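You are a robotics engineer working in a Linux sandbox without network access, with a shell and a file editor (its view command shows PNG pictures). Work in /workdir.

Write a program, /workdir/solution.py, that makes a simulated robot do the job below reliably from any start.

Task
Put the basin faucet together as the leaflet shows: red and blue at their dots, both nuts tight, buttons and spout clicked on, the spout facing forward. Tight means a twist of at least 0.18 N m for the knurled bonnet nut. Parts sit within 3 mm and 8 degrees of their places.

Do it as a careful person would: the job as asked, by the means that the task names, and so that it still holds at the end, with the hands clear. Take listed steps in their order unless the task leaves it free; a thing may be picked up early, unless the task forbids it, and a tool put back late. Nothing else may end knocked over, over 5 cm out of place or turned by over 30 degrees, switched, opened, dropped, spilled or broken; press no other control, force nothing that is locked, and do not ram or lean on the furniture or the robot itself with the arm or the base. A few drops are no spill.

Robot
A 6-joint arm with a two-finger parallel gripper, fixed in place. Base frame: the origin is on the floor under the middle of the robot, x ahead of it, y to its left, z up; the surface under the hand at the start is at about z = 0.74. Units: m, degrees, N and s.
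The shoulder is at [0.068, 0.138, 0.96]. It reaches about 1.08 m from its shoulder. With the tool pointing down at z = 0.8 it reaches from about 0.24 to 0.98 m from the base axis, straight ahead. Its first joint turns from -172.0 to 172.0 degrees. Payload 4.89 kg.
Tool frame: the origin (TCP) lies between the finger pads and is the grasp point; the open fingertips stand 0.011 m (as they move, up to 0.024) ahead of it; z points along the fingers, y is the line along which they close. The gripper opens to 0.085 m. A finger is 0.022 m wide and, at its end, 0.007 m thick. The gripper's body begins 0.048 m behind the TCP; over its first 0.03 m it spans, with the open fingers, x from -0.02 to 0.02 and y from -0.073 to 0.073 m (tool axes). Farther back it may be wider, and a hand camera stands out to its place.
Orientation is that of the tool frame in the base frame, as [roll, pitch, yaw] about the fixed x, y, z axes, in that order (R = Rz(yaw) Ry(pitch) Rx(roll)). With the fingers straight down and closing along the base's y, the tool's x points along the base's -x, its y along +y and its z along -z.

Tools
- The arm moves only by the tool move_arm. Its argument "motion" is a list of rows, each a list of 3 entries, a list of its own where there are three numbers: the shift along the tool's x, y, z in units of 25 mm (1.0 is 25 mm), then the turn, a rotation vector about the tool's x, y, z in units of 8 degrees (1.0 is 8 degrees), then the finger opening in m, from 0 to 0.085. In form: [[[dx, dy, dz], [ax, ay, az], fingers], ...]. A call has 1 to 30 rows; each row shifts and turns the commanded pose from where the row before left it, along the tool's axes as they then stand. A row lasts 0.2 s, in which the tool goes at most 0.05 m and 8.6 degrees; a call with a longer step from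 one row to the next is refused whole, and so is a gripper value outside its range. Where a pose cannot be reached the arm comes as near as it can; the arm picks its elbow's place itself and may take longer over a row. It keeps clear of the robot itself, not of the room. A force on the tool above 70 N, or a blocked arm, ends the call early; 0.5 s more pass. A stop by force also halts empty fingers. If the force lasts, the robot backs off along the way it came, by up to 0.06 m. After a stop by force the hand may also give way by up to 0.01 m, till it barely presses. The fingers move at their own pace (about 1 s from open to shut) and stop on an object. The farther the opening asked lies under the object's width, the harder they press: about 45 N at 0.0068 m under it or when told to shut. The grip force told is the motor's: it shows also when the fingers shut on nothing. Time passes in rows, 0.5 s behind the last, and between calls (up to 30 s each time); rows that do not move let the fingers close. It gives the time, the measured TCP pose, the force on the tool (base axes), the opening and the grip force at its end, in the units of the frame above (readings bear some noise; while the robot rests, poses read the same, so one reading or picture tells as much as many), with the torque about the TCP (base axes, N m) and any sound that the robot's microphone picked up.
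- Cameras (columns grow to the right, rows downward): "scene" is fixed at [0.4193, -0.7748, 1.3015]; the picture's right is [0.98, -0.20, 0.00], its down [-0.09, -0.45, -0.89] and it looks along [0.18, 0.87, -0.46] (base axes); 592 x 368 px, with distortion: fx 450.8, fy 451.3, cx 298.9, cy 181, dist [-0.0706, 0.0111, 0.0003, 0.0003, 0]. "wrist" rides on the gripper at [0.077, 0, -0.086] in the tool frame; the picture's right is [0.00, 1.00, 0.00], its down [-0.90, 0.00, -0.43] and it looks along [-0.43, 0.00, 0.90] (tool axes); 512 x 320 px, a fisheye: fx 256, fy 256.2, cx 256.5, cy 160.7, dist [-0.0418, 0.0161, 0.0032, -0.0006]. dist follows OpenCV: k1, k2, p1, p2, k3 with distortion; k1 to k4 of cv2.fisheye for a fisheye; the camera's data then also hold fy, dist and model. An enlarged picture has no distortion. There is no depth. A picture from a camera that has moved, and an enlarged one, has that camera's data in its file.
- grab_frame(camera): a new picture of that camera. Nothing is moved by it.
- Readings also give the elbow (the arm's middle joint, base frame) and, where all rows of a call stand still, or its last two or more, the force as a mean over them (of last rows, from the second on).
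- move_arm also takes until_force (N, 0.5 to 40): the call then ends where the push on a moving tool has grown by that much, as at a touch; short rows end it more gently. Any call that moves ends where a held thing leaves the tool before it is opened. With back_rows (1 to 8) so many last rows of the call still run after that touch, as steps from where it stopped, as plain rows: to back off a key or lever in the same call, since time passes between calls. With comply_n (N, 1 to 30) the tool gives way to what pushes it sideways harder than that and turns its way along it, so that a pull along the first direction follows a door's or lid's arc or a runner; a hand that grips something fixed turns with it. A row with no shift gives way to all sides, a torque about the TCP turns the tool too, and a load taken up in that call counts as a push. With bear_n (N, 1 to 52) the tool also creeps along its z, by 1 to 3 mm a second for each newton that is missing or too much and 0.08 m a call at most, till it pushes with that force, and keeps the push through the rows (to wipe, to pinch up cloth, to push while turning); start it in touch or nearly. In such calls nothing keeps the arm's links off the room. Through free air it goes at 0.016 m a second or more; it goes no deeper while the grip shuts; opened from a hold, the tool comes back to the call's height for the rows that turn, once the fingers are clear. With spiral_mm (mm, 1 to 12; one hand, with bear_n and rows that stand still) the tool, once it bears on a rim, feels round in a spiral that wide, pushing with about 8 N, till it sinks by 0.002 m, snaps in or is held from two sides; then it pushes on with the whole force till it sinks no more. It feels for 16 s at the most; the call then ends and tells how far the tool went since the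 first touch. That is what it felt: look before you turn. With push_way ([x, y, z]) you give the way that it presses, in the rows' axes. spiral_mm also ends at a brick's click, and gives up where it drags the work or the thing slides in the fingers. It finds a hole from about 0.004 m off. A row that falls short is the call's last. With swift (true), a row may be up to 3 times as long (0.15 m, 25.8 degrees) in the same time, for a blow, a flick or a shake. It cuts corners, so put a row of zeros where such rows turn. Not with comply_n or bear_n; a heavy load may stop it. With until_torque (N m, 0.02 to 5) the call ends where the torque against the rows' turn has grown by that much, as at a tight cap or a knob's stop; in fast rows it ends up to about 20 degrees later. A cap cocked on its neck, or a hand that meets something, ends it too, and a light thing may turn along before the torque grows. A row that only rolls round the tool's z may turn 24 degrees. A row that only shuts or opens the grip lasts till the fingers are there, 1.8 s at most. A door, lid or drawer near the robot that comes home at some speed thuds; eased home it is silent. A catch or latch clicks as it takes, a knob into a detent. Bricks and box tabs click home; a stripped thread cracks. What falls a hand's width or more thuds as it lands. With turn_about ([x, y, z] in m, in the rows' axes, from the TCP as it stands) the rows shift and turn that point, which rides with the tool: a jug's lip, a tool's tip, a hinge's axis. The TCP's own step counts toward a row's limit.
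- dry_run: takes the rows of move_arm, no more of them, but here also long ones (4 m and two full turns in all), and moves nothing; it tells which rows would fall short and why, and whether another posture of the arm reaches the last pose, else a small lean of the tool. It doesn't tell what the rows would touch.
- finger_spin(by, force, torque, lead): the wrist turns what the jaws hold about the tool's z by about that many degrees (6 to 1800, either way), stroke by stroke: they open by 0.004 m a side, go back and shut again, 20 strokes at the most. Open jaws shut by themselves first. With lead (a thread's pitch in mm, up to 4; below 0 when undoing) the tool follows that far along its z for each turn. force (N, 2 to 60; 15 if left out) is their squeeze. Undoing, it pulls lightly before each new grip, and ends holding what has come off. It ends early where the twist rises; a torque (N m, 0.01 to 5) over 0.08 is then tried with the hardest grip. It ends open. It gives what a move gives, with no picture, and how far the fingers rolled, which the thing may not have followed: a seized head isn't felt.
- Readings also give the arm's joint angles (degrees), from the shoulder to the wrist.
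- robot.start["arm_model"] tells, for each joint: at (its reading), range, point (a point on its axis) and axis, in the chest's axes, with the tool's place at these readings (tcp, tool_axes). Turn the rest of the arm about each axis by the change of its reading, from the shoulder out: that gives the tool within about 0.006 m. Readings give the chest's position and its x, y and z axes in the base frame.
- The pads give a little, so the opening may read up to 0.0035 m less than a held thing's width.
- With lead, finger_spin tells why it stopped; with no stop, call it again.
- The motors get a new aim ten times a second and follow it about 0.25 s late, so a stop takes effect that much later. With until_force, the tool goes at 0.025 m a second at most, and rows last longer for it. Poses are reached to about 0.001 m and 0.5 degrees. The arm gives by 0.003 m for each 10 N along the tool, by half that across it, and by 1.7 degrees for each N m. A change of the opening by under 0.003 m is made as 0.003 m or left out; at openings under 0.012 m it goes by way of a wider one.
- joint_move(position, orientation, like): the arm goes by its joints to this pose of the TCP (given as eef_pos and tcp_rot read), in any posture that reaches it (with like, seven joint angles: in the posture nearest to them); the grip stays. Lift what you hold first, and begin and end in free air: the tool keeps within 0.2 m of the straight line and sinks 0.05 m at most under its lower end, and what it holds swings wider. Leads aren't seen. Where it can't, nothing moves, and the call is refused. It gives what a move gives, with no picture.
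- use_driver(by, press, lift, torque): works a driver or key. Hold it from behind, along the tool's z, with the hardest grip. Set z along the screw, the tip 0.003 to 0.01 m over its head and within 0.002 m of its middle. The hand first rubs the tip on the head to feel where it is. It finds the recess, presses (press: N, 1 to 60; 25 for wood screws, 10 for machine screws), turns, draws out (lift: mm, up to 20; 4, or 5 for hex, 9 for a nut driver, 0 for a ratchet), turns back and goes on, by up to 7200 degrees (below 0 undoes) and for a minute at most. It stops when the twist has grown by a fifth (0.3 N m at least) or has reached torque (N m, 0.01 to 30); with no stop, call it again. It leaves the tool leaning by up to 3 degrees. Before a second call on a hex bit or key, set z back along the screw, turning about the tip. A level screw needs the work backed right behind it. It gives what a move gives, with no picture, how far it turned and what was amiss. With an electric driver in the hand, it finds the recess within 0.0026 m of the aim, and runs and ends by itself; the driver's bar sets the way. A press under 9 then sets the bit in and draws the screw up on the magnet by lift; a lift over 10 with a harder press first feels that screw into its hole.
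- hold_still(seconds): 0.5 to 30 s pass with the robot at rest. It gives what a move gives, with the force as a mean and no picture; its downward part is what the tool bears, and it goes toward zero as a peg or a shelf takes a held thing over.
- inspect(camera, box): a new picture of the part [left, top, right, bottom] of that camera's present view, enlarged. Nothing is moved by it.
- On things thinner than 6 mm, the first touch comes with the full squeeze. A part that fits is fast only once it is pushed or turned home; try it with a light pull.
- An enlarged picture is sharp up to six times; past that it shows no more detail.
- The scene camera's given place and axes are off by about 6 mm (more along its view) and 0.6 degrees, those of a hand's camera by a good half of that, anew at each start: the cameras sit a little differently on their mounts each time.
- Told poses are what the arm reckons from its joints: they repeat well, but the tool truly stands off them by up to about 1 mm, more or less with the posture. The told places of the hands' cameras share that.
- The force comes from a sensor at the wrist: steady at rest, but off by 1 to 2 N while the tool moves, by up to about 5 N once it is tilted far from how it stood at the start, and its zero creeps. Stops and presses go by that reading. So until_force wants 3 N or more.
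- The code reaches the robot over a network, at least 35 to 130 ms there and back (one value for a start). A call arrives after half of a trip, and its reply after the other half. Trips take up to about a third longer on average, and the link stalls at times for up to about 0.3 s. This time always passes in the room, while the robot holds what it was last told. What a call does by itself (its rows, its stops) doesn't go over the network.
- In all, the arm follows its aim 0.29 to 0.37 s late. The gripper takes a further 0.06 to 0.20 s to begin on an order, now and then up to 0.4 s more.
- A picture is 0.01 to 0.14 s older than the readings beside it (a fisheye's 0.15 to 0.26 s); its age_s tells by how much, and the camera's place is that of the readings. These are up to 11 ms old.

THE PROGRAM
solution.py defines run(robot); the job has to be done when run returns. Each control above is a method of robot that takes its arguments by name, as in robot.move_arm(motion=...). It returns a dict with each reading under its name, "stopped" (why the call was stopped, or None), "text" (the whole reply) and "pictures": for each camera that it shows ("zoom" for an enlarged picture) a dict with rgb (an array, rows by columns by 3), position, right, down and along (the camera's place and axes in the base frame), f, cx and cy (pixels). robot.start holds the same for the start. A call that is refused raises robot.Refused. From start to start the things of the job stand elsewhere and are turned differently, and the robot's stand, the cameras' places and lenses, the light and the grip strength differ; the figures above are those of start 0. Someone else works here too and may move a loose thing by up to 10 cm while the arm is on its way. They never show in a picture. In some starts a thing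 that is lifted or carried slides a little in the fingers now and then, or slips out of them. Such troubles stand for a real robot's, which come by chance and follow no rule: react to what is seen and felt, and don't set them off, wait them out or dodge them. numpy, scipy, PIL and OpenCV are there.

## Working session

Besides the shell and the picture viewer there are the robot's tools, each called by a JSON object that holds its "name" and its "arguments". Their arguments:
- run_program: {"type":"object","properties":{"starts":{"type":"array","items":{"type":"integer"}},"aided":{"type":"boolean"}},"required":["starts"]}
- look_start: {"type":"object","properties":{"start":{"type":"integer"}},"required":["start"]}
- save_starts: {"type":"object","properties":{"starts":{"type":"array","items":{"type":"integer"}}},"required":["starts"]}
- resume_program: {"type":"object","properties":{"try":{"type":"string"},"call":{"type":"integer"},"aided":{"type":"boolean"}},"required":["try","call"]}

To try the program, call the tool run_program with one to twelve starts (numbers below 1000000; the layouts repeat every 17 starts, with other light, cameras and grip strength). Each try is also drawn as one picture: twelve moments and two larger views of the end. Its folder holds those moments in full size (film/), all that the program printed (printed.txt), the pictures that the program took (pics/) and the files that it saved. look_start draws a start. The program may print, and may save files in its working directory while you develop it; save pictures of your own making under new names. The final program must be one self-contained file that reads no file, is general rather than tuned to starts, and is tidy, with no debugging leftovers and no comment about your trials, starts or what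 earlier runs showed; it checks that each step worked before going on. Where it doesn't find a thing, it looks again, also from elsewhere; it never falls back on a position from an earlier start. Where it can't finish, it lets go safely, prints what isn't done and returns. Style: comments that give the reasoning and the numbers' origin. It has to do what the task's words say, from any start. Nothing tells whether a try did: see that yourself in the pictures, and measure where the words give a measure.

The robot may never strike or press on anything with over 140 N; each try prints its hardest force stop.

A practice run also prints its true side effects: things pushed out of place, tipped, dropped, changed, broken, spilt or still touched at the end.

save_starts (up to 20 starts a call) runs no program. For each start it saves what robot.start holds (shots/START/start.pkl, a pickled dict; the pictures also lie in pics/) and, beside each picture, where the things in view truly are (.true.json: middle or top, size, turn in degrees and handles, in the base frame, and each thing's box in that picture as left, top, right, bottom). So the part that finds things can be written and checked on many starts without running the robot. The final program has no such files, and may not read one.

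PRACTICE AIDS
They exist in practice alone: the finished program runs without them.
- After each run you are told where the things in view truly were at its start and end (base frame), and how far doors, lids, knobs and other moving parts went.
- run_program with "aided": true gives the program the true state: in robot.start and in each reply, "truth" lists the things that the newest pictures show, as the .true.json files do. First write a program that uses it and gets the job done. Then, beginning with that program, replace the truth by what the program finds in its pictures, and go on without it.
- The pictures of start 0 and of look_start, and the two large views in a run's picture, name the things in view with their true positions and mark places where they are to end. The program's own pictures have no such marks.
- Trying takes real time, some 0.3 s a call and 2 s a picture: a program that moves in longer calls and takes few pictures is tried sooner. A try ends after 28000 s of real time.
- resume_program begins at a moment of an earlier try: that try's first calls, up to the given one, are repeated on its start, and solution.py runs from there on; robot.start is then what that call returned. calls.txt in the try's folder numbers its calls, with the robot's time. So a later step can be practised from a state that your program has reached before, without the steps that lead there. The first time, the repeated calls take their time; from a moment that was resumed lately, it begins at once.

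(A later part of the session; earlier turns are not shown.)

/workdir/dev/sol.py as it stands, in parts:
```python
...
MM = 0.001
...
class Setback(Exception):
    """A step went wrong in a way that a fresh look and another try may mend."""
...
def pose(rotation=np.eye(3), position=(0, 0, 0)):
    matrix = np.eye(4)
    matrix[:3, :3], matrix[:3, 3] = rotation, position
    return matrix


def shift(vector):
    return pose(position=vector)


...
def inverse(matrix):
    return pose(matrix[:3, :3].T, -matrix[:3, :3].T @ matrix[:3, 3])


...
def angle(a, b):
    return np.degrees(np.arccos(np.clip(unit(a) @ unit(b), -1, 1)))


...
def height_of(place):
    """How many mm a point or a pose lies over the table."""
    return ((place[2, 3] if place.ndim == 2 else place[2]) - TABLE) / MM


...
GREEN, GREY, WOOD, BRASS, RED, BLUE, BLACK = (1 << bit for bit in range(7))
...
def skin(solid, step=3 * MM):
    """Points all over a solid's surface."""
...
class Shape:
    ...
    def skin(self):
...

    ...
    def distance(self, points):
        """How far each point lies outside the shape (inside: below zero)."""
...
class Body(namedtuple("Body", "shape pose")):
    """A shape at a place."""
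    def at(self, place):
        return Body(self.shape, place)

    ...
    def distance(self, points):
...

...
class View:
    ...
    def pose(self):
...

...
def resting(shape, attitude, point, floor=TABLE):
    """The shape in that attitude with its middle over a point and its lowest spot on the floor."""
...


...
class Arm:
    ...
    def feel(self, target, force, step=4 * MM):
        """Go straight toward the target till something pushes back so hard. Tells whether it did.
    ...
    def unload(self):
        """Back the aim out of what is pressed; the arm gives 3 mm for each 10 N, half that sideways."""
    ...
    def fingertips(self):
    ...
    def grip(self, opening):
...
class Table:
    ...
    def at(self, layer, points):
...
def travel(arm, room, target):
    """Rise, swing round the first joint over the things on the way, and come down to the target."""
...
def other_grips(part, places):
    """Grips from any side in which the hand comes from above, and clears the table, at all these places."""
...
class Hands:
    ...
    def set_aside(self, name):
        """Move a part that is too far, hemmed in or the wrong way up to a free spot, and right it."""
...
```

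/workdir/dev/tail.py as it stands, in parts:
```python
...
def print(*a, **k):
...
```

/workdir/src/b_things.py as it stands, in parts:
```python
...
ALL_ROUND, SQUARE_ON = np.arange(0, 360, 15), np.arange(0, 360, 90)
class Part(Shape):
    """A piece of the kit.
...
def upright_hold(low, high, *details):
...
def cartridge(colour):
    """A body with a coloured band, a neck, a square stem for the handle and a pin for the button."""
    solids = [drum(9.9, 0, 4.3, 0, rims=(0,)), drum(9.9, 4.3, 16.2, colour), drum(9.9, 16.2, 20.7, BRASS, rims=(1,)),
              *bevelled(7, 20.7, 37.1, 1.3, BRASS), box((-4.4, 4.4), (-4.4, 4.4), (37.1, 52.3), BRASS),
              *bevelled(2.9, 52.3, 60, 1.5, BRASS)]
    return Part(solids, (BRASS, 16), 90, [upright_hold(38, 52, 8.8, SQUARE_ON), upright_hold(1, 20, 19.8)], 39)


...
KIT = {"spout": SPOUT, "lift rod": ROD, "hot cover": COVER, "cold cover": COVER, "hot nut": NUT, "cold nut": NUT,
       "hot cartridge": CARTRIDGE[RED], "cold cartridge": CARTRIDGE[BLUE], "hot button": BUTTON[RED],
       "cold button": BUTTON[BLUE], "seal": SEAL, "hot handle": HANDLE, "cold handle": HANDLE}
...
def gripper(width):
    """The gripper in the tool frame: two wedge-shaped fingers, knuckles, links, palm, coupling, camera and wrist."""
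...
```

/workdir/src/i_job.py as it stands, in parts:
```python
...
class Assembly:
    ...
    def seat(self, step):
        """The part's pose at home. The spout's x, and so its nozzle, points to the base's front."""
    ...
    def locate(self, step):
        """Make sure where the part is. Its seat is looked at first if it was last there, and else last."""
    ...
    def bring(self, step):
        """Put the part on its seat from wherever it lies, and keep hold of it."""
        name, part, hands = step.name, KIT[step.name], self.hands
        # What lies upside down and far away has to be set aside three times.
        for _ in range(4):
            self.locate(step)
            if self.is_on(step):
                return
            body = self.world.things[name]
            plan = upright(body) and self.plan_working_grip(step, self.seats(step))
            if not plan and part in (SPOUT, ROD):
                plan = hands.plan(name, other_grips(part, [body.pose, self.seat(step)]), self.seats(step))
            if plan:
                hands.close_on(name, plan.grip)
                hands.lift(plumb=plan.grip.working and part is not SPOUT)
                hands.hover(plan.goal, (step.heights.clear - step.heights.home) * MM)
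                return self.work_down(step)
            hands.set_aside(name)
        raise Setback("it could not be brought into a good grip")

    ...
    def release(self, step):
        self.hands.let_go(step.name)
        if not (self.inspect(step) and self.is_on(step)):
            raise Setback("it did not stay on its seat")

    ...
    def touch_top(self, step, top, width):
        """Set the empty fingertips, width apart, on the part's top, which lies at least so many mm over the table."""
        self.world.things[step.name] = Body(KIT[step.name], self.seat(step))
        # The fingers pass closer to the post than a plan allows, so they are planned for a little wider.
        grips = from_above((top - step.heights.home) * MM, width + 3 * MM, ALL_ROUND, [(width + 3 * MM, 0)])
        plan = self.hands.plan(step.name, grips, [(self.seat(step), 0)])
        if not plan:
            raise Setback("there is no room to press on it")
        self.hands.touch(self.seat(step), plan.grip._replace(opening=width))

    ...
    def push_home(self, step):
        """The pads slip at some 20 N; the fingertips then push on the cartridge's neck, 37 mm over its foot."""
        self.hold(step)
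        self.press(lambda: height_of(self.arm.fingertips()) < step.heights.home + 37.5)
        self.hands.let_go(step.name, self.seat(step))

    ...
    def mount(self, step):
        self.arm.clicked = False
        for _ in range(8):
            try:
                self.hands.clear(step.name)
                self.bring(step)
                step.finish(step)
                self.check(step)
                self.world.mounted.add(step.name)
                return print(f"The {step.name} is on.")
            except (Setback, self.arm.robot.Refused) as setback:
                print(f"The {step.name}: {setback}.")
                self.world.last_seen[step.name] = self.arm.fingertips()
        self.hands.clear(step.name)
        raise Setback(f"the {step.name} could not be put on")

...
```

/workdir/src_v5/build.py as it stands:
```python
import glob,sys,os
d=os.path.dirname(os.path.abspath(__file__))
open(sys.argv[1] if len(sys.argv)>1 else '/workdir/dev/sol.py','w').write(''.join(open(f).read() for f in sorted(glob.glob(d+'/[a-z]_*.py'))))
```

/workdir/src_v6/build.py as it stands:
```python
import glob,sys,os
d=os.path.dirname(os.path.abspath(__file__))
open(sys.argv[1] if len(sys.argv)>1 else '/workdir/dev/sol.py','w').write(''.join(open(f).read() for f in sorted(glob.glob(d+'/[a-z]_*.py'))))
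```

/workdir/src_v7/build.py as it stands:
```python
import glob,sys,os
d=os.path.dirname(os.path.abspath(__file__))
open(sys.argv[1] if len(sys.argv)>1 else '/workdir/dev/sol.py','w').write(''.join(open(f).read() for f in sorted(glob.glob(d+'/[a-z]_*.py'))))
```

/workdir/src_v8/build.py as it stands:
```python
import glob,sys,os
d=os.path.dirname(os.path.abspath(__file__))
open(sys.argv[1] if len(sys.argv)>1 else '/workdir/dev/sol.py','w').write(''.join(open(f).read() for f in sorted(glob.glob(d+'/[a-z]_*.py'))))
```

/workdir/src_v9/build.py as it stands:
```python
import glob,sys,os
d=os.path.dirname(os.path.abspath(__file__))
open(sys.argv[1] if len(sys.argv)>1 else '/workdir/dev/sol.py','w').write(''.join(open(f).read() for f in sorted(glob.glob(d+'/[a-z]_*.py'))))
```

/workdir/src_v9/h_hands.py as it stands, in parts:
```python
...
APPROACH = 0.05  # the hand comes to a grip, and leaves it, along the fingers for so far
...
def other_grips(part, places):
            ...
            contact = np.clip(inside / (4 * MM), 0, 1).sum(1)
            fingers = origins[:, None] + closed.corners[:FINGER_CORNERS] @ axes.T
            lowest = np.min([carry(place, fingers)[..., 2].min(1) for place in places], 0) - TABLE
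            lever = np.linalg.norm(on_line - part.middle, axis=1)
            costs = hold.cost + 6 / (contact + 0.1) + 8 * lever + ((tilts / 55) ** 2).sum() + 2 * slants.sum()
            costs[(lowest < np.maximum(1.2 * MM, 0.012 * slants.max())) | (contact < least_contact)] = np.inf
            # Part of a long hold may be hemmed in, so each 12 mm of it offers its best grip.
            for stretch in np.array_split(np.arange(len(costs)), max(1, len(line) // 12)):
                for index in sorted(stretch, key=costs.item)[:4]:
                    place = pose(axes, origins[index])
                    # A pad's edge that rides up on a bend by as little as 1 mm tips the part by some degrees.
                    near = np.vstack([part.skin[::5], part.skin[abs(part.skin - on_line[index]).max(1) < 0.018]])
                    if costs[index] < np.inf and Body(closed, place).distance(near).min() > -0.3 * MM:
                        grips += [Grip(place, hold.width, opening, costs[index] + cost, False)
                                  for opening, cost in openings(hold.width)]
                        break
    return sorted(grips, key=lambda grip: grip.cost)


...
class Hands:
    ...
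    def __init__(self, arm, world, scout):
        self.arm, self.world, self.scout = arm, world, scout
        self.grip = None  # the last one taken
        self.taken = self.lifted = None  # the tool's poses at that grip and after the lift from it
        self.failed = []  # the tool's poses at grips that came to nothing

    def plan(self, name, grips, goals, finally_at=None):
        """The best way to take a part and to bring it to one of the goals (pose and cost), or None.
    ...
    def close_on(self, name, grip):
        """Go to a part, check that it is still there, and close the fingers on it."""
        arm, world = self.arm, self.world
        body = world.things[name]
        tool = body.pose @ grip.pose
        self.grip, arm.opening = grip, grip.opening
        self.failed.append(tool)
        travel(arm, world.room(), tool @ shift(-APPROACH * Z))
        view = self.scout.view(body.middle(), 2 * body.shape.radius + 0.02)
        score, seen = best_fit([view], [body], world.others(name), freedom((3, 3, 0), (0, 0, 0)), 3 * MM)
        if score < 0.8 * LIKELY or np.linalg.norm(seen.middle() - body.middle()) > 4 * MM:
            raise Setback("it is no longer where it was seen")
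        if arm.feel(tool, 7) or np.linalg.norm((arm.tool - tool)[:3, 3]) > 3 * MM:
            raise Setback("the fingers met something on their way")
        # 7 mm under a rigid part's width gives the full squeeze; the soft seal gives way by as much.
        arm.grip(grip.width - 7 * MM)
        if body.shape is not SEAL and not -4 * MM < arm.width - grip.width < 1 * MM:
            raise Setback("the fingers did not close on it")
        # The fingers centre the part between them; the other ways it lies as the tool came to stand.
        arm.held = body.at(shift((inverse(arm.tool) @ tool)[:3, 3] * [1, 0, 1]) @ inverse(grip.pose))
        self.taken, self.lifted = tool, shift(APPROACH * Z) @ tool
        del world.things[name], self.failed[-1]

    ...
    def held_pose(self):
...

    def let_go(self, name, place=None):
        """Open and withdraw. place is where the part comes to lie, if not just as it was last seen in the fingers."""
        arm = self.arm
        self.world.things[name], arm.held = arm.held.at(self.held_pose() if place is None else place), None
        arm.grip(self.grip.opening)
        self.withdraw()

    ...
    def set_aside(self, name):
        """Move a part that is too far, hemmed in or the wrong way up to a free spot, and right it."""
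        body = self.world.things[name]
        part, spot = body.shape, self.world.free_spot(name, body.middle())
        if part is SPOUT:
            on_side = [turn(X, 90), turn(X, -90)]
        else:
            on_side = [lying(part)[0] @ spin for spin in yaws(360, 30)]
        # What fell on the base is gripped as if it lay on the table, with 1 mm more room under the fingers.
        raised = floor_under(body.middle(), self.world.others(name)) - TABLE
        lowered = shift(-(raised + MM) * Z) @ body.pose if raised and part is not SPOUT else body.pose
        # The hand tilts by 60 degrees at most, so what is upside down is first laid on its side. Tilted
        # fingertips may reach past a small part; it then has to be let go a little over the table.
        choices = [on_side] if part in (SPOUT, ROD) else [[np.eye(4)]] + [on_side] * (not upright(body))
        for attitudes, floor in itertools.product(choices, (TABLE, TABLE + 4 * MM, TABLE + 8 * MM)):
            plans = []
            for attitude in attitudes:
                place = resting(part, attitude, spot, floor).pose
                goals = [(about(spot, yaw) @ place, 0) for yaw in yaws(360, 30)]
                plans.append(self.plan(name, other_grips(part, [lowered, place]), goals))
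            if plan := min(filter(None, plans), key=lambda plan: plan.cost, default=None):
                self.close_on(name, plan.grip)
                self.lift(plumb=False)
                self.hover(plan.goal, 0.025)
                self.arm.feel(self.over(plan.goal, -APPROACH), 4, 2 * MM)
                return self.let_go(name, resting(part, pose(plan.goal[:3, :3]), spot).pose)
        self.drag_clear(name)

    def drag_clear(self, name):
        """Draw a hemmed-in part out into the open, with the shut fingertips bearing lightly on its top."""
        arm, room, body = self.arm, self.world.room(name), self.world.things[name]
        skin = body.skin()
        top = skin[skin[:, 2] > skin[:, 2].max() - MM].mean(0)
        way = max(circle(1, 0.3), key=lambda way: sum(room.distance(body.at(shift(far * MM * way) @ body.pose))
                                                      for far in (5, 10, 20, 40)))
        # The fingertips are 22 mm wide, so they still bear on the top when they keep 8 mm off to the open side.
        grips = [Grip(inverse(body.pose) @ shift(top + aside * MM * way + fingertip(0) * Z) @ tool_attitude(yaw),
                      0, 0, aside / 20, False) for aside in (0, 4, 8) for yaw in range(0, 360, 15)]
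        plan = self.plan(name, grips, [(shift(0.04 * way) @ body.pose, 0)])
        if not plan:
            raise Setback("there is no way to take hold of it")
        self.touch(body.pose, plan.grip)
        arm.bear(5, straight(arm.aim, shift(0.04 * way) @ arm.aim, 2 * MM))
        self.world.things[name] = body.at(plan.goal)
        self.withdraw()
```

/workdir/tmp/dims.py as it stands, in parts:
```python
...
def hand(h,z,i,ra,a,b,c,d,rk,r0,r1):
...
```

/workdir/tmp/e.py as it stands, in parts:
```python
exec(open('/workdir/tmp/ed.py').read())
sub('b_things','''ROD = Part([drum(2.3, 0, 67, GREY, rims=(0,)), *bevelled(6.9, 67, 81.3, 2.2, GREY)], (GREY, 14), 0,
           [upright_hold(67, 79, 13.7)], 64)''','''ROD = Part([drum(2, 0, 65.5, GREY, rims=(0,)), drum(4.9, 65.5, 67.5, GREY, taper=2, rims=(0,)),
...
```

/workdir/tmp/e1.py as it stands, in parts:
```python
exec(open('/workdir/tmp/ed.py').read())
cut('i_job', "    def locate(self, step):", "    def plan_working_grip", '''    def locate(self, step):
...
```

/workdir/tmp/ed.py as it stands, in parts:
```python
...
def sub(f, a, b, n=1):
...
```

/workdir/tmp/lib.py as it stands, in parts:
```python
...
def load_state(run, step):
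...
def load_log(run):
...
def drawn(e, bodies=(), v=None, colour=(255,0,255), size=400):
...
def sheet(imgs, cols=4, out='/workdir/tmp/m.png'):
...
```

{"name": "run_program", "arguments": {"starts": [325,331,335,336], "aided": true}}

```text
start 325: the program ran to its end; ended at 1427 s after 585 calls; force stops 0; side effects: none; picture: runs/066_start325/film.png
truly, at the start (base frame, m): red valve cartridge middle [0.746, 0.441, 0.77], turned 50.0 degrees; chrome valve cover middle [0.095, 0.629, 0.76], turned -65.0 degrees; cross handle middle [0.193, 0.44, 0.748], turned -142.0 degrees; blue valve cartridge middle [0.347, 0.767, 0.77], turned 100.0 degrees; chrome valve cover middle [0.604, 0.535, 0.76], turned -89.0 degrees; cross handle middle [0.705, 0.237, 0.748], turned -93.0 degrees; black spout seal middle [0.609, 0.274, 0.744], turned 139.0 degrees; drain lift rod middle [0.262, 0.671, 0.793], turned -25.0 degrees; knurled bonnet nut middle [0.071, 0.443, 0.748], turned 78.0 degrees; red index button middle [0.248, 0.546, 0.746], turned 127.0 degrees; knurled bonnet nut middle [0.678, 0.489, 0.748], turned -30.0 degrees; blue index button middle [0.534, 0.526, 0.746], turned -132.0 degrees; faucet spout middle [0.366, 0.614, 0.76], turned -26.0 degrees
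truly, at the end (base frame, m): red valve cartridge middle [0.317, 0.554, 0.75], turned 70.0 degrees; chrome valve cover middle [0.117, 0.602, 0.76], turned 45.0 degrees; cross handle middle [-0.031, 0.562, 0.748], turned -120.0 degrees; blue valve cartridge middle [0.347, 0.767, 0.77], turned 100.0 degrees; chrome valve cover middle [0.037, 0.738, 0.76], turned 179.0 degrees; cross handle middle [0.753, 0.257, 0.748], turned 60.0 degrees; black spout seal middle [0.609, 0.274, 0.744], turned 139.0 degrees; drain lift rod middle [0.261, 0.671, 0.793], turned -25.0 degrees; knurled bonnet nut middle [0.408, 0.53, 0.748], turned 158.0 degrees; red index button middle [0.474, 0.278, 0.746], turned 114.0 degrees; knurled bonnet nut middle [0.678, 0.489, 0.748], turned -30.0 degrees; blue index button middle [0.534, 0.526, 0.746], turned -132.0 degrees; faucet spout middle [0.366, 0.616, 0.76], turned -26.0 degrees
hot cover [-105   40] -0.1h51 fingers did no -1.0h20 0.0h22 1.0h20 ok; hot handle [-118  -16] 1.0h8 1.0h8 ok; hot nut [-93  13] 1.0h8 1.0h8 ok; hot cartridge [-111   16] 0.0h10 e is no way to; hot button [141 -12] 1.0h5 1.0h5 ok; cold cover [-81  43] 1.0h20 1.0h20 ok; cold handle [ 99 -15] 1.0h8 1.0h8 ok
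END mounted 0 t 1427.0 calls 585 pics 152 cpu 675

start 331: the program ran to its end; ended at 1678 s after 732 calls; force stops 0; side effects: fc cover on the floor; picture: runs/066_start331/film.png
truly, at the start (base frame, m): red valve cartridge middle [0.511, 0.659, 0.77], turned -120.0 degrees; chrome valve cover middle [0.147, 0.669, 0.76], turned -174.0 degrees; cross handle middle [0.185, 0.832, 0.748], turned 28.0 degrees; blue valve cartridge middle [0.15, 0.604, 0.77], turned -75.0 degrees; chrome valve cover middle [0.609, 0.436, 0.76], turned 71.0 degrees; cross handle middle [0.73, 0.672, 0.748], turned -9.0 degrees; black spout seal middle [0.558, 0.736, 0.744], turned -165.0 degrees; drain lift rod middle [0.248, 0.743, 0.793], turned 1.0 degrees; knurled bonnet nut middle [0.127, 0.393, 0.748], turned -39.0 degrees; red index button middle [0.223, 0.506, 0.746], turned -76.0 degrees; knurled bonnet nut middle [0.68, 0.578, 0.748], turned -96.0 degrees; blue index button middle [0.635, 0.684, 0.746], turned -12.0 degrees; faucet spout middle [0.36, 0.694, 0.76], turned -78.0 degrees
truly, at the end (base frame, m): chrome valve cover middle [0.357, 0.419, 0.76], turned 14.0 degrees; cross handle middle [0.033, 0.515, 0.748], turned 90.0 degrees; blue valve cartridge middle [0.15, 0.604, 0.77], turned -75.0 degrees; cross handle middle [0.73, 0.672, 0.748], turned -9.0 degrees; black spout seal middle [0.558, 0.736, 0.744], turned -165.0 degrees; red index button middle [0.2, 0.479, 0.746], turned -75.0 degrees; knurled bonnet nut middle [0.68, 0.578, 0.748], turned -96.0 degrees; blue index button middle [0.635, 0.684, 0.746], turned -12.0 degrees; faucet spout middle [0.361, 0.694, 0.76], turned -78.0 degrees; leaflet middle [0.528,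 0.92, 0.873], turned -2.0 degrees; spout rest middle [0.333, 0.746, 0.768], turned 2.0 degrees
hot cover [-105   40] -1.0h20 0.0h22 1.0h20 ok; hot handle [-118  -16] 1.0h8 1.0h8 ok; hot nut [-93  13] 0.0h18 0.0h18 -0.0h18 0.0h18 e is no way to; hot cartridge [-111   16] 0.0h10 1.0h30 ok; hot button [0 0] 1.0h5 1.0h5 ok; cold cover [141 -12] LOST
END mounted 0 t 1678.1 calls 732 pics 204 cpu 875

start 335: the program ran to its end; ended at 1348 s after 635 calls; force stops 0; side effects: none; picture: runs/066_start335/film.png
truly, at the start (base frame, m): red valve cartridge middle [0.531, 0.654, 0.77], turned -174.0 degrees; chrome valve cover middle [0.048, 0.485, 0.76], turned -62.0 degrees; cross handle middle [0.073, 0.617, 0.748], turned 165.0 degrees; blue valve cartridge middle [0.194, 0.549, 0.77], turned -105.0 degrees; chrome valve cover middle [0.63, 0.69, 0.76], turned -134.0 degrees; cross handle middle [0.723, 0.678, 0.748], turned -143.0 degrees; black spout seal middle [0.645, 0.388, 0.744], turned -7.0 degrees; drain lift rod middle [0.216, 0.714, 0.793], turned 7.0 degrees; knurled bonnet nut middle [0.188, 0.435, 0.748], turned -150.0 degrees; red index button middle [0.198, 0.491, 0.746], turned 149.0 degrees; knurled bonnet nut middle [0.808, 0.546, 0.748], turned 164.0 degrees; blue index button middle [0.643, 0.535, 0.746], turned -4.0 degrees; faucet spout middle [0.262, 0.666, 0.796], turned 30.0 degrees; spout rest middle [0.301, 0.723, 0.768], turned 6.0 degrees
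truly, at the end (base frame, m): red valve cartridge middle [-0.051, 0.645, 0.77], turned 148.0 degrees; chrome valve cover middle [0.478, 0.352, 0.76], turned -9.0 degrees; cross handle middle [0.053, 0.515, 0.748], turned -180.0 degrees; blue valve cartridge middle [0.194, 0.549, 0.77], turned -105.0 degrees; chrome valve cover middle [-0.103, 0.513, 0.76], turned -64.0 degrees; cross handle middle [0.723, 0.678, 0.748], turned -143.0 degrees; black spout seal middle [0.645, 0.388, 0.744], turned -7.0 degrees; drain lift rod middle [0.216, 0.715, 0.793], turned 7.0 degrees; knurled bonnet nut middle [0.089, 0.688, 0.748], turned -41.0 degrees; red index button middle [0.744, 0.276, 0.746], turned 121.0 degrees; knurled bonnet nut middle [0.808, 0.546, 0.748], turned 164.0 degrees; blue index button middle [0.643, 0.535, 0.746], turned -4.0 degrees; faucet spout middle [0.285, 0.694, 0.769], turned 112.0 degrees; leaflet middle [0.545, 0.898, 0.873], turned -7.0 degrees; white vinegar jug middle [1.06, 0.864, 0.865], turned -17.0 degrees
hot cover [-105   40] 0.0h22 1.0h20 ok; hot handle [-118  -16] 1.0h8 1.0h8 ok; hot nut [-93  13] -1.0h8 fingers did no -1.0h8 1.0h8 ok; hot cartridge [-111   16] -0.1h9 -0.0h10 1.0h30 ok; hot button [141 -12] 1.0h25 1.0h5 ok; cold cover [-81  43] 0.0h22 1.0h20 ok
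END mounted 0 t 1348.2 calls 635 pics 170 cpu 509

start 336: the program ran to its end; ended at 570 s after 235 calls; force stops 0; side effects: none; picture: runs/066_start336/film.png
truly, at the start (base frame, m): red valve cartridge middle [0.557, 0.372, 0.77], turned 71.0 degrees; chrome valve cover middle [-0.058, 0.61, 0.76], turned 91.0 degrees; cross handle middle [0.064, 0.765, 0.748], turned -97.0 degrees; blue valve cartridge middle [0.358, 0.405, 0.77], turned 134.0 degrees; chrome valve cover middle [0.835, 0.579, 0.76], turned 167.0 degrees; cross handle middle [0.702, 0.246, 0.748], turned 64.0 degrees; black spout seal middle [0.789, 0.475, 0.744], turned -74.0 degrees; drain lift rod middle [0.243, 0.66, 0.793], turned -4.0 degrees; knurled bonnet nut middle [0.224, 0.361, 0.748], turned -160.0 degrees; red index button middle [0.274, 0.75, 0.746], turned 11.0 degrees; knurled bonnet nut middle [0.72, 0.384, 0.748], turned 125.0 degrees; blue index button middle [0.587, 0.643, 0.746], turned 132.0 degrees; faucet spout middle [0.341, 0.678, 0.776], turned 158.0 degrees; spout rest middle [0.327, 0.654, 0.768], turned -4.0 degrees
truly, at the end (base frame, m): red valve cartridge middle [0.557, 0.372, 0.77], turned 71.0 degrees; chrome valve cover middle [0.104, 0.614, 0.76], turned 0.0 degrees; cross handle middle [0.064, 0.765, 0.748], turned -97.0 degrees; blue valve cartridge middle [0.358, 0.405, 0.77], turned 134.0 degrees; chrome valve cover middle [0.835, 0.579, 0.76], turned 167.0 degrees; cross handle middle [0.702, 0.246, 0.748], turned 64.0 degrees; black spout seal middle [0.789, 0.475, 0.744], turned -74.0 degrees; drain lift rod middle [0.243, 0.66, 0.793], turned -4.0 degrees; knurled bonnet nut middle [0.224, 0.361, 0.748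], turned -160.0 degrees; red index button middle [0.249, 0.811, 0.746], turned 15.0 degrees; knurled bonnet nut middle [0.72, 0.384, 0.748], turned 125.0 degrees; blue index button middle [0.587, 0.643, 0.746], turned 132.0 degrees; faucet spout middle [0.341, 0.678, 0.776], turned 158.0 degrees; spout rest middle [0.327, 0.654, 0.768], turned -4.0 degrees
le "solution.py", line 1135, in follow
    raise Setback(stopped)
<run_path>.Setback: a place is out of reach

END mounted 0 t 569.6 calls 235 pics 65 cpu 321
```

```bash
cd /workdir; tail -45 runs/066_start336/trace.txt | cut -c1-200; echo; dev/tr 066_start331 "hot nut" "hot cartridge" | grep -v "fit \|plan:hot nut -> *$" | cut -c1-190
```

```text
            fit refit (0.698,<cover [252.93 783.06  21.9 ] up0.00 yaw-64 err[-1.1  1.1  0.9]>)
            fit refit (0.751,<cover [253.5  782.57  20.89] up0.00 yaw-64 err[-0.5  0.6 -0.1]>)
 525.6 #213 p63 confirm:hot cover -> True <cover [252.93 783.06  21.9 ] up0.00 yaw-64 err[-1.1  1.1  0.9]>
 525.6 #213 p63  plan:hot cover -> Plan(2.51 w0.062 other [-8.47  8.47 26.42] z[ 0.61 -0.61 -0.5 ]) 
            fit close_on (0.762,<cover [252.84 782.04  21.9 ] up0.00 yaw-64 err[-1.2  0.   0.9]>)
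 537.6 #217 p64   feel:7 -> False tip 15.3 F[-0.7  0.9  1. ] w0.0621 g0.1  
 539.8 #218 p64  close_on:hot cover ->  [-16.71  -0.    23.16] axis[ 49.62   0.   -28.65] <cover [252.93 782.97  21.88] up0.00 yaw-64 err[-1.1  1.   0.9]>
 543.4 #219 p64  feel:14 -> False held@[-176.77  240.3    67.81] F[-1.   0.2  0.5] w0.0423 g34.6  
            fit check_held (0.802,<cover [104.2  612.9   43.68] up1.00 yaw-30 err[ 0.2 -1.1  1.7]>)
            fit check_held (0.819,<cover [104.22 612.75  43.31] up1.00 yaw-30 err[ 0.2 -1.3  1.3]>)
 550.5 #222 p65  check_held: ->  [-16.81  -0.02  23.71] axis[ 49.62  -0.11 -28.65] <cover [104.2  612.9   43.68] up1.00 yaw-30 err[ 0.2 -1.1  1.7]>
 555.1 #224 p65  feel:4,0.002 -> True held@[-315.39   47.22    2.08] F[ 0.  -2.7  0.7] w0.0423 g34.2  in row 14: the force on the tool changed b
 559.9 #226 p65   feel:12 -> False tip 34.6 F[ 0.4 -2.5 -0.2] w0.0616 g0.1  
 559.9 #226 p65 set_aside:hot cover ->  
 560.9 #227 p65  unload: ->  tip 34.7 F[ 0.7 -2.3 -0.3] w0.0616 g0.1  
setback hot cover a place is out of reach
 564.5 #230 p65  unload: ->  tip 41.7 F[ 0.4 -2.4  0. ] w0.0616 g0.1  
setback hot cover a place is out of reach
 567.5 #233 p65  unload: ->  tip 43.6 F[ 0.3 -2.7 -0.2] w0.0616 g0.1  
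Traceback Traceback (most recent call last):
  File "solution.py", line 2246, in run
    if _HOOK: _HOOK(j)
              ~~~~~^^^
  File "solution.py", line 2283, in _HOOK
    h.clear(name)
    ~~~~~~~^^^^^^
  File "solution.py", line 2160, in g
    try: r = f(*a, **k)
             ~^^^^^^^^^
  File "solution.py", line 1768, in clear
    self.withdraw()
    ~~~~~~~~~~~~~^^
  File "solution.py", line 1747, in withdraw
    self.arm.feel(self.arm.aim @ shift(-APPROACH * Z), 12)
    ~~~~~~~~~~~~~^^^^^^^^^^^^^^^^^^^^^^^^^^^^^^^^^^^^^^^^^
  File "solution.py", line 2160, in g
    try: r = f(*a, **k)
             ~^^^^^^^^^
  File "solution.py", line 1150, in feel
    return bool(self.follow(straight(self.aim, target, step), steer=False, until_force=force))
                ~~~~~~~~~~~^^^^^^^^^^^^^^^^^^^^^^^^^^^^^^^^^^^^^^^^^^^^^^^^^^^^^^^^^^^^^^^^^^
  File "solution.py", line 1135, in follow
    raise Setback(stopped)
<run_path>.Setback: a place is out of reach


==== hot nut #245 cpu 281
 574.7 #251 p68 confirm:hot nut -> True <nut [124.91 393.67 7.7 ] up1.00 yaw-0 err[-2.1 0.7 -0.3]>
 574.7 #251 p68 plan:hot nut -> Plan(0.36 w0.054 work [ 0. 0. 25.78] z[ 0. 0. -1.]) 
 585.3 #255 p69 feel:7 -> False tip 6.1 F[-0.2 0. -0.2] w0.0544 g0.0 
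 587.5 #256 p69 close_on:hot nut -> [-0. 0. 26.2] axis[ 0. 0. -57.3] <nut [124.97 393.54 7.7 ] up1.00 yaw-0 err[-2. 0.5 -0.3]>
 590.8 #257 p69 feel:14 -> False held@[-325.32 -197.54 49.4 ] F[-0.2 0. -1.5] w0.036 g38.1 
 601.8 #262 p69 feel:12 -> False tip 165.0 F[-1. -0.2 -1. ] w0.054 g0.1 
 624.6 #277 p74 search:hot nut,0.6,0.2 -> 0.701 <nut [378.35 690.19 17.7 ] up0.00 yaw9 err[-1.6 0.2 -0.3]>
 662.1 #295 p80 confirm:hot nut -> True <nut [378.36 690.36 17.7 ] up0.00 yaw10 err[-1.6 0.4 -0.3]>
 662.1 #295 p80 plan:hot nut -> Plan(0.26 w0 other [-29.29 29.29 8.77] z[ 0.71 -0.71 -0. ]) 
 698.4 #298 p80 feel:5,0.002 -> True tip 36.2 F[-0.5 0.3 -0.3] w0.0 g35.2 
 703.4 #299 p80 bear:5 -> tip 31.1 F[-1.3 0. 2.3] w0.0 g35.6 
 706.7 #300 p80 feel:12 -> False tip 78.8 F[-0.3 0.4 -0.7] w0.0 g35.3 
 706.7 #300 p80 set_aside:hot nut -> 
 711.9 #303 p80 feel:12 -> False tip 128.2 F[-0.6 0. -0.9] w0.0 g35.6 
 743.2 #321 p86 confirm:hot nut -> False <nut [338.36 690.36 17.7 ] up0.00 yaw10 err[-41.6 3.4 -0.3]>
 768.8 #336 p91 search:hot nut,0.6,0.2 -> 0.681 <nut [378.78 687.71 17.7 ] up0.00 yaw-1 err[-1.2 0.7 -0.3]>
 801.6 #354 p97 confirm:hot nut -> True <nut [378.54 687.64 17.7 ] up0.00 yaw-2 err[-1.5 0.6 -0.3]>
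 801.6 #354 p97 plan:hot nut -> Plan(0.27 w0 other [-29.29 29.29 8.77] z[ 0.71 -0.71 -0. ]) 
 837.4 #357 p97 feel:5,0.002 -> True tip 36.6 F[-0.3 0.4 -0.4] w0.0 g28.2 
 842.3 #358 p97 bear:5 -> tip 30.9 F[-1.1 0.2 1.9] w0.0 g28.6 
 845.7 #359 p97 feel:12 -> False tip 78.8 F[-0.8 -0.4 -1.5] w0.0 g28.4 
 845.7 #359 p97 set_aside:hot nut -> 
 850.8 #362 p97 feel:12 -> False tip 127.5 F[-0.3 -0.2 -1.5] w0.0 g28.7 
 881.0 #380 p103 confirm:hot nut -> True <nut [349.38 681.7 17.7 ] up-0.00 yaw170 err[-1.6 4.7 -1.3]>
 881.0 #380 p103 plan:hot nut -> Plan(0.85 w0 other [-29.29 -29.29 8.77] z[0.71 0.71 0. ]) 
 917.5 #383 p103 feel:5,0.002 -> True tip 38.0 F[-0.1 0. 0.3] w0.0 g35.3 
 922.4 #384 p103 bear:5 -> tip 31.5 F[ 0.1 -0.1 2.6] w0.0 g35.4 
 925.7 #385 p103 feel:12 -> False tip 79.8 F[-0.4 0.1 -1.8] w0.0 g35.4 
 925.7 #385 p103 set_aside:hot nut -> 
 930.9 #388 p103 feel:12 -> False tip 129.4 F[-0.4 0. -1.1] w0.0 g35.7 
 958.0 #406 p109 confirm:hot nut -> True <nut [358.91 690.89 17.7 ] up0.00 yaw-3 err[-2.1 -0.1 -0.3]>
setback hot nut there is no way to take hold of it
The hot nut [-93 13] 0.0h18 0.0h18 -0.0h18 0.0h18 e is no way to
==== hot cartridge #406 cpu 417
```

```bash
cd /workdir; cat > tmp/a.py <<'E'
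exec(open('/workdir/tmp/lib.py').read())
class Done(Exception): pass
def stop(tag):
    def f(*a,**k): raise Done(tag+str(a[1].pose[:3,2] ))
    return f
ims=[]
for run,name,st in (('066_start325','hot cartridge','hot button'),('066_start331','hot nut','hot cartridge')):
    L=load_log(run); idx=[i for i,e in enumerate(L) if e['ctx']==['confirm:'+name]]
    j=load_state(run,st); w=j.world
    ims+=[drawn(L[i],[w.things[name]]) for i in idx[-3:]]
    b=w.things[name]; print(run,{k:round(o.distance(b.skin()).min(),3) for k,o in w.things.items() if o.distance(b.skin()).min()<0.08})
    for drop in (None,'spout'):
        w.things.pop(drop,None)
        j.hands.close_on=stop('aside'); j.hands.touch=stop('drag')
        try: j.hands.set_aside(name)
        except Done as d: r=str(d)
        except Setback: r='NONE'
        print(drop,r)
sheet(ims,3)
E
python3 tmp/a.py
```

```text
066_start325 {'base': np.float64(0.008), 'rest': np.float64(0.04), 'hot button': np.float64(0.035), 'spout': np.float64(0.004), 'hot nut': np.float64(0.046), 'hot cartridge': np.float64(-0.0)}
None NONE
spout drag[-0.94 -0.34 -0.  ]
066_start331 {'base': np.float64(0.044), 'rest': np.float64(0.015), 'spout': np.float64(0.008), 'hot nut': np.float64(-0.0)}
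None NONE
spout aside[ 0.61 -0.61 -0.5 ]
```

View /workdir/tmp/m.png

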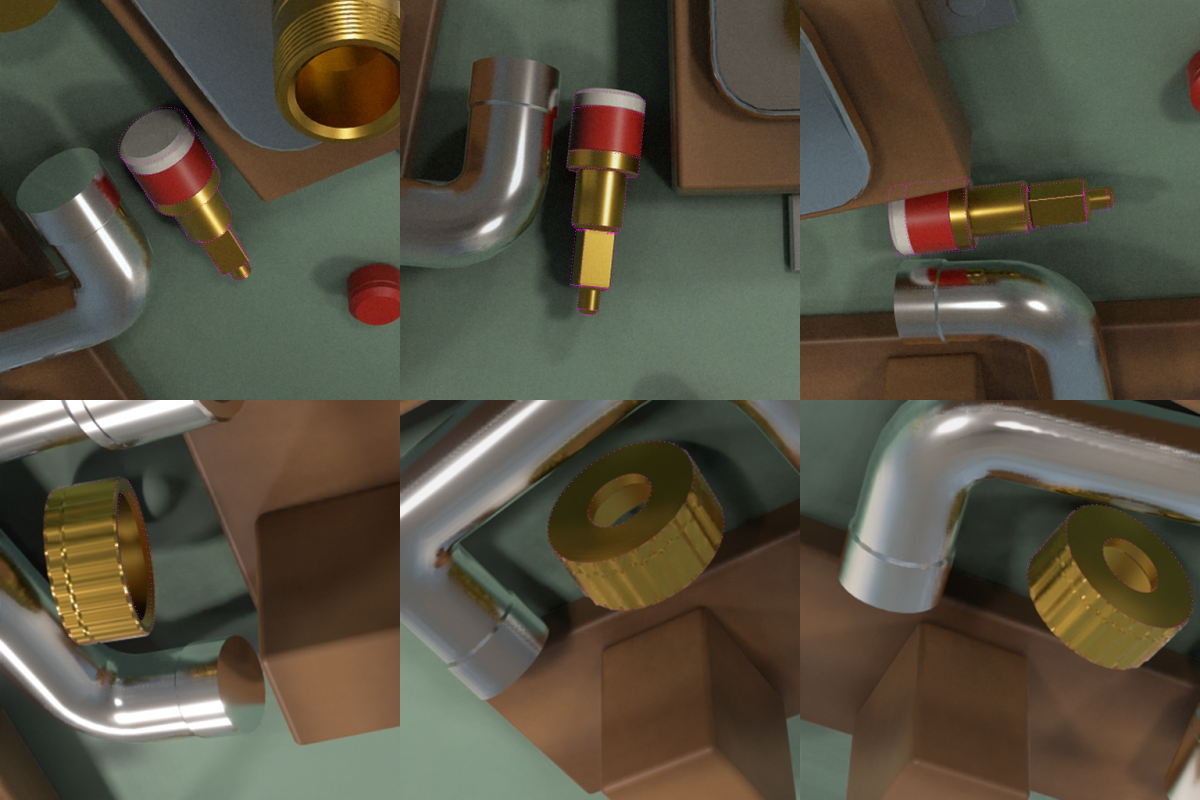

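```bash
cd /workdir; cat > tmp/a.py <<'E'
exec(open('/workdir/tmp/lib.py').read())
np.set_printoptions(precision=3)
j=load_state('066_start325','hot button'); w=j.world; name='hot cartridge'; b=w.things[name]; k=j.arm.kinematics
print(b.pose)
room=w.room(name)
G=other_grips(b.shape,[b.pose]); print(len(G))
for g in G[:14]+[g for g in G if g.width<0.01][:14]:
    t=b.pose@g.pose; hand=Body(gripper(g.opening),t)
    print(round(g.cost,2), g.opening, round(angle(t[:3,2],-Z)), g.pose[:3,3], {n:round(hand.distance(o.skin()).min(),4) for n,o in w.things.items() if n!=name and hand.distance(o.skin()).min()<0.004})
E
python3 tmp/a.py | sed 's/np.float64//g'
```

```text
[[-0.118  0.335 -0.935  0.344]
 [-0.315  0.88   0.355  0.542]
 [ 0.942  0.336  0.002  0.75 ]
 [ 0.     0.     0.     1.   ]]
96
0.62 0.038 5 [0.018 0.005 0.013] {'base': (-0.0068), 'spout': (-0.0087)}
0.62 0.038 5 [0.018 0.005 0.013] {'base': (-0.0068), 'spout': (-0.0087)}
0.64 0.038 9 [0.017 0.005 0.01 ] {'base': (-0.0069), 'rest': (0.0021), 'spout': (-0.0089)}
0.64 0.038 9 [0.017 0.005 0.01 ] {'base': (-0.0069), 'rest': (0.0021), 'spout': (-0.0089)}
0.65 0.038 9 [0.019 0.005 0.015] {'base': (-0.0064), 'spout': (-0.0083)}
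0.65 0.038 9 [0.019 0.005 0.015] {'base': (-0.0064), 'spout': (-0.0083)}
0.71 0.038 16 [0.018 0.005 0.007] {'base': (-0.0072), 'rest': (0.0001), 'spout': (-0.0087)}
0.71 0.038 16 [0.018 0.005 0.007] {'base': (-0.0072), 'rest': (0.0001), 'spout': (-0.0087)}
0.79 0.038 16 [0.019 0.005 0.018] {'base': (-0.0064), 'spout': (-0.008)}
0.79 0.038 16 [0.019 0.005 0.018] {'base': (-0.0064), 'spout': (-0.008)}
0.95 0.038 10 [0.018 0.011 0.013] {'base': (-0.0044), 'rest': (-0.0077), 'spout': (-0.0083)}
0.95 0.038 10 [0.018 0.011 0.013] {'base': (-0.0044), 'rest': (-0.0077), 'spout': (-0.0083)}
0.95 0.038 23 [0.019 0.005 0.006] {'base': (-0.0089), 'rest': (-0.001), 'spout': (-0.009)}
0.95 0.038 23 [0.019 0.005 0.006] {'base': (-0.0089), 'rest': (-0.001), 'spout': (-0.009)}
```

```bash
cd /workdir; (timeout 280 python3 dev/plans.py 045 042 > tmp/p_before.txt); python3 - <<'E'
exec(open('/workdir/tmp/ed.py').read())
sub('b_things','''    return Part(solids, (BRASS, 16), 90, [upright_hold(38, 52, 8.8, SQUARE_ON), upright_hold(1, 20, 19.8)], 39)''','''    return Part(solids, (BRASS, 16), 90, [upright_hold(38, 52, 8.8, SQUARE_ON, 0.5), upright_hold(1, 20, 19.8)], 39)''')
sub('h_hands','sorted(stretch, key=costs.item)[:4]:','sorted(stretch[costs[stretch] < costs[stretch].min() + 0.5], key=costs.item):')
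sub('h_hands','if costs[index] < np.inf and Body(closed','if Body(closed')
sub('h_hands','''        self.grip = None  # the last one taken
''','''        self.name = None  # of the part that the fingers are at
        self.grip = None  # the last one taken
''')
sub('h_hands','''        if arm.feel(tool, 7) or''','''        self.name = name
        if arm.feel(tool, 7) or''')
s=open('src/h_hands.py').read()
i=s.index('    def let_go'); k=s.index('        body = self.world.things[name]\n        part, spot')
s=s[:i]+'''    def let_go(self, place=None):
        """Open and withdraw. place is where the part comes to lie, if not just as it was last seen in the fingers."""
        arm = self.arm
        self.world.things[self.name], arm.held = arm.held.at(self.held_pose() if place is None else place), None
        arm.grip(self.grip.opening)
        self.withdraw()

    def touch(self, name, grip):
        """Bring the empty fingertips down on top of a part, as the grip tells."""
        self.grip, tool = grip, self.world.things[name].pose @ grip.pose
        travel(self.arm, self.world.room(), shift(APPROACH * Z) @ tool)
        self.name = name
        self.arm.grip(grip.opening)
        if not self.arm.feel(shift(-4 * MM * Z) @ tool, 5, 2 * MM):
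            raise Setback("the fingertips do not feel it")

    def withdraw(self):
        self.name = None
        self.arm.feel(self.arm.aim @ shift(-APPROACH * Z), 12)

    def clear(self):
        """After a setback, get the hand empty and clear; a part that is still in it goes back the way it came."""
        arm = self.arm
        if arm.held:
            arm.unload()
            try:
                arm.feel(shift(APPROACH * Z) @ arm.aim, 14)
                travel(arm, self.world.room(), self.lifted)
            except Setback:
                if not arm.held:
                    raise
                # With no way back, it is set down on what lies below.
                arm.feel(shift(-(height_of(arm.fingertips()) - 2) * MM * Z) @ arm.aim, 4, 2 * MM)
                return self.let_go()
            arm.feel(self.taken, 4, 2 * MM)
            self.let_go(self.taken @ inverse(self.grip.pose))
        elif self.name:
            self.world.last_seen[self.name] = arm.fingertips()
            arm.unload()
            arm.grip(max(arm.width, self.grip.opening))
            self.withdraw()

    def set_aside(self, name):
        """Move a part that is too far, hemmed in or the wrong way up to a free spot. Tells whether there was a way."""
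'''+s[k:]
open('src/h_hands.py','w').write(s)
sub('h_hands','''                return self.let_go(name, resting(part, pose(plan.goal[:3, :3]), spot).pose)
        self.drag_clear(name)
''','''                self.let_go(resting(part, pose(plan.goal[:3, :3]), spot).pose)
                return True
        return False

    def move_neighbour(self, name):
        """Set aside a loose part that leaves less than a finger's room beside this one. Tells whether one was."""
        things = self.world.things
        return any(self.scout.locate(other) and self.set_aside(other) for other in KIT
                   if other in things.keys() - self.world.mounted - {name}
                   and things[other].distance(things[name].skin()).min() < 0.025)
''')
sub('h_hands','self.touch(body.pose, plan.grip)','self.touch(name, plan.grip)')
sub('h_hands','# What fell on the base is gripped as if','# What fell on a deck is gripped as if')
sub('i_job','''            hands.set_aside(name)
''','''            if not (hands.set_aside(name) or hands.move_neighbour(name)):
                hands.drag_clear(name)
''')
sub('i_job','self.hands.touch(self.seat(step), plan','self.hands.touch(step.name, plan')
s=open('src/i_job.py').read()
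s=s.replace('let_go(step.name)','let_go()').replace('let_go(step.name, ','let_go(').replace('clear(step.name)','clear()')
open('src/i_job.py','w').write(s)
E
grep -n "let_go\|\.clear(\|touch(" src/*.py | cut -c1-140; (timeout 280 python3 dev/plans.py 045 042 > tmp/p_after.txt); diff <(sed 's/ [0-9]*s//g' tmp/p_before.txt) <(sed 's/ [0-9]*s//g' tmp/p_after.txt); head -3 tmp/p_before.txt tmp/p_after.txt
```

```text
src/h_hands.py:214:    def let_go(self, place=None):
src/h_hands.py:221:    def touch(self, name, grip):
src/h_hands.py:247:                return self.let_go()
src/h_hands.py:249:            self.let_go(self.taken @ inverse(self.grip.pose))
src/h_hands.py:281:                self.let_go(resting(part, pose(plan.goal[:3, :3]), spot).pose)
src/h_hands.py:305:        self.touch(name, plan.grip)
src/i_job.py:133:        self.hands.let_go()
src/i_job.py:170:        self.hands.touch(step.name, plan.grip._replace(opening=width))
src/i_job.py:178:        self.hands.let_go()
src/i_job.py:184:        self.hands.let_go(self.seat(step))
src/i_job.py:246:        hands.let_go(seat)
src/i_job.py:300:                self.hands.clear()
src/i_job.py:309:        self.hands.clear()
9c9
< 042_start207 3 1.3 [-3.  2. 55.] y-40 | on 0.1 [ 0.  0. 60.] y-18
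---
> 042_start207 3 1.0 [-6.  4. 59.] y0 | on 0.1 [ 0.  0. 60.] y-18
==> tmp/p_before.txt <==
045_start236 15 aside NONE 0s | 3.3 [ 0. 17. 58.] y-30 1s | on 0.1 [ 0.  0. 60.] y12 0s
045_start237 16 aside NONE 1s | 2.6 [ 0. 15. 60.] y30 1s | on 0.1 [ 0.  0. 60.] y-16 0s
045_start238 0 0.2 [ 0.  0. 60.] y0 0s

==> tmp/p_after.txt <==
045_start236 15 aside NONE 1s | 3.3 [ 0. 17. 58.] y-30 1s | on 0.1 [ 0.  0. 60.] y12 0s
045_start237 16 aside NONE 1s | 2.6 [ 0. 15. 60.] y30 1s | on 0.1 [ 0.  0. 60.] y-16 0s
045_start238 0 0.2 [ 0.  0. 60.] y0 0s
```

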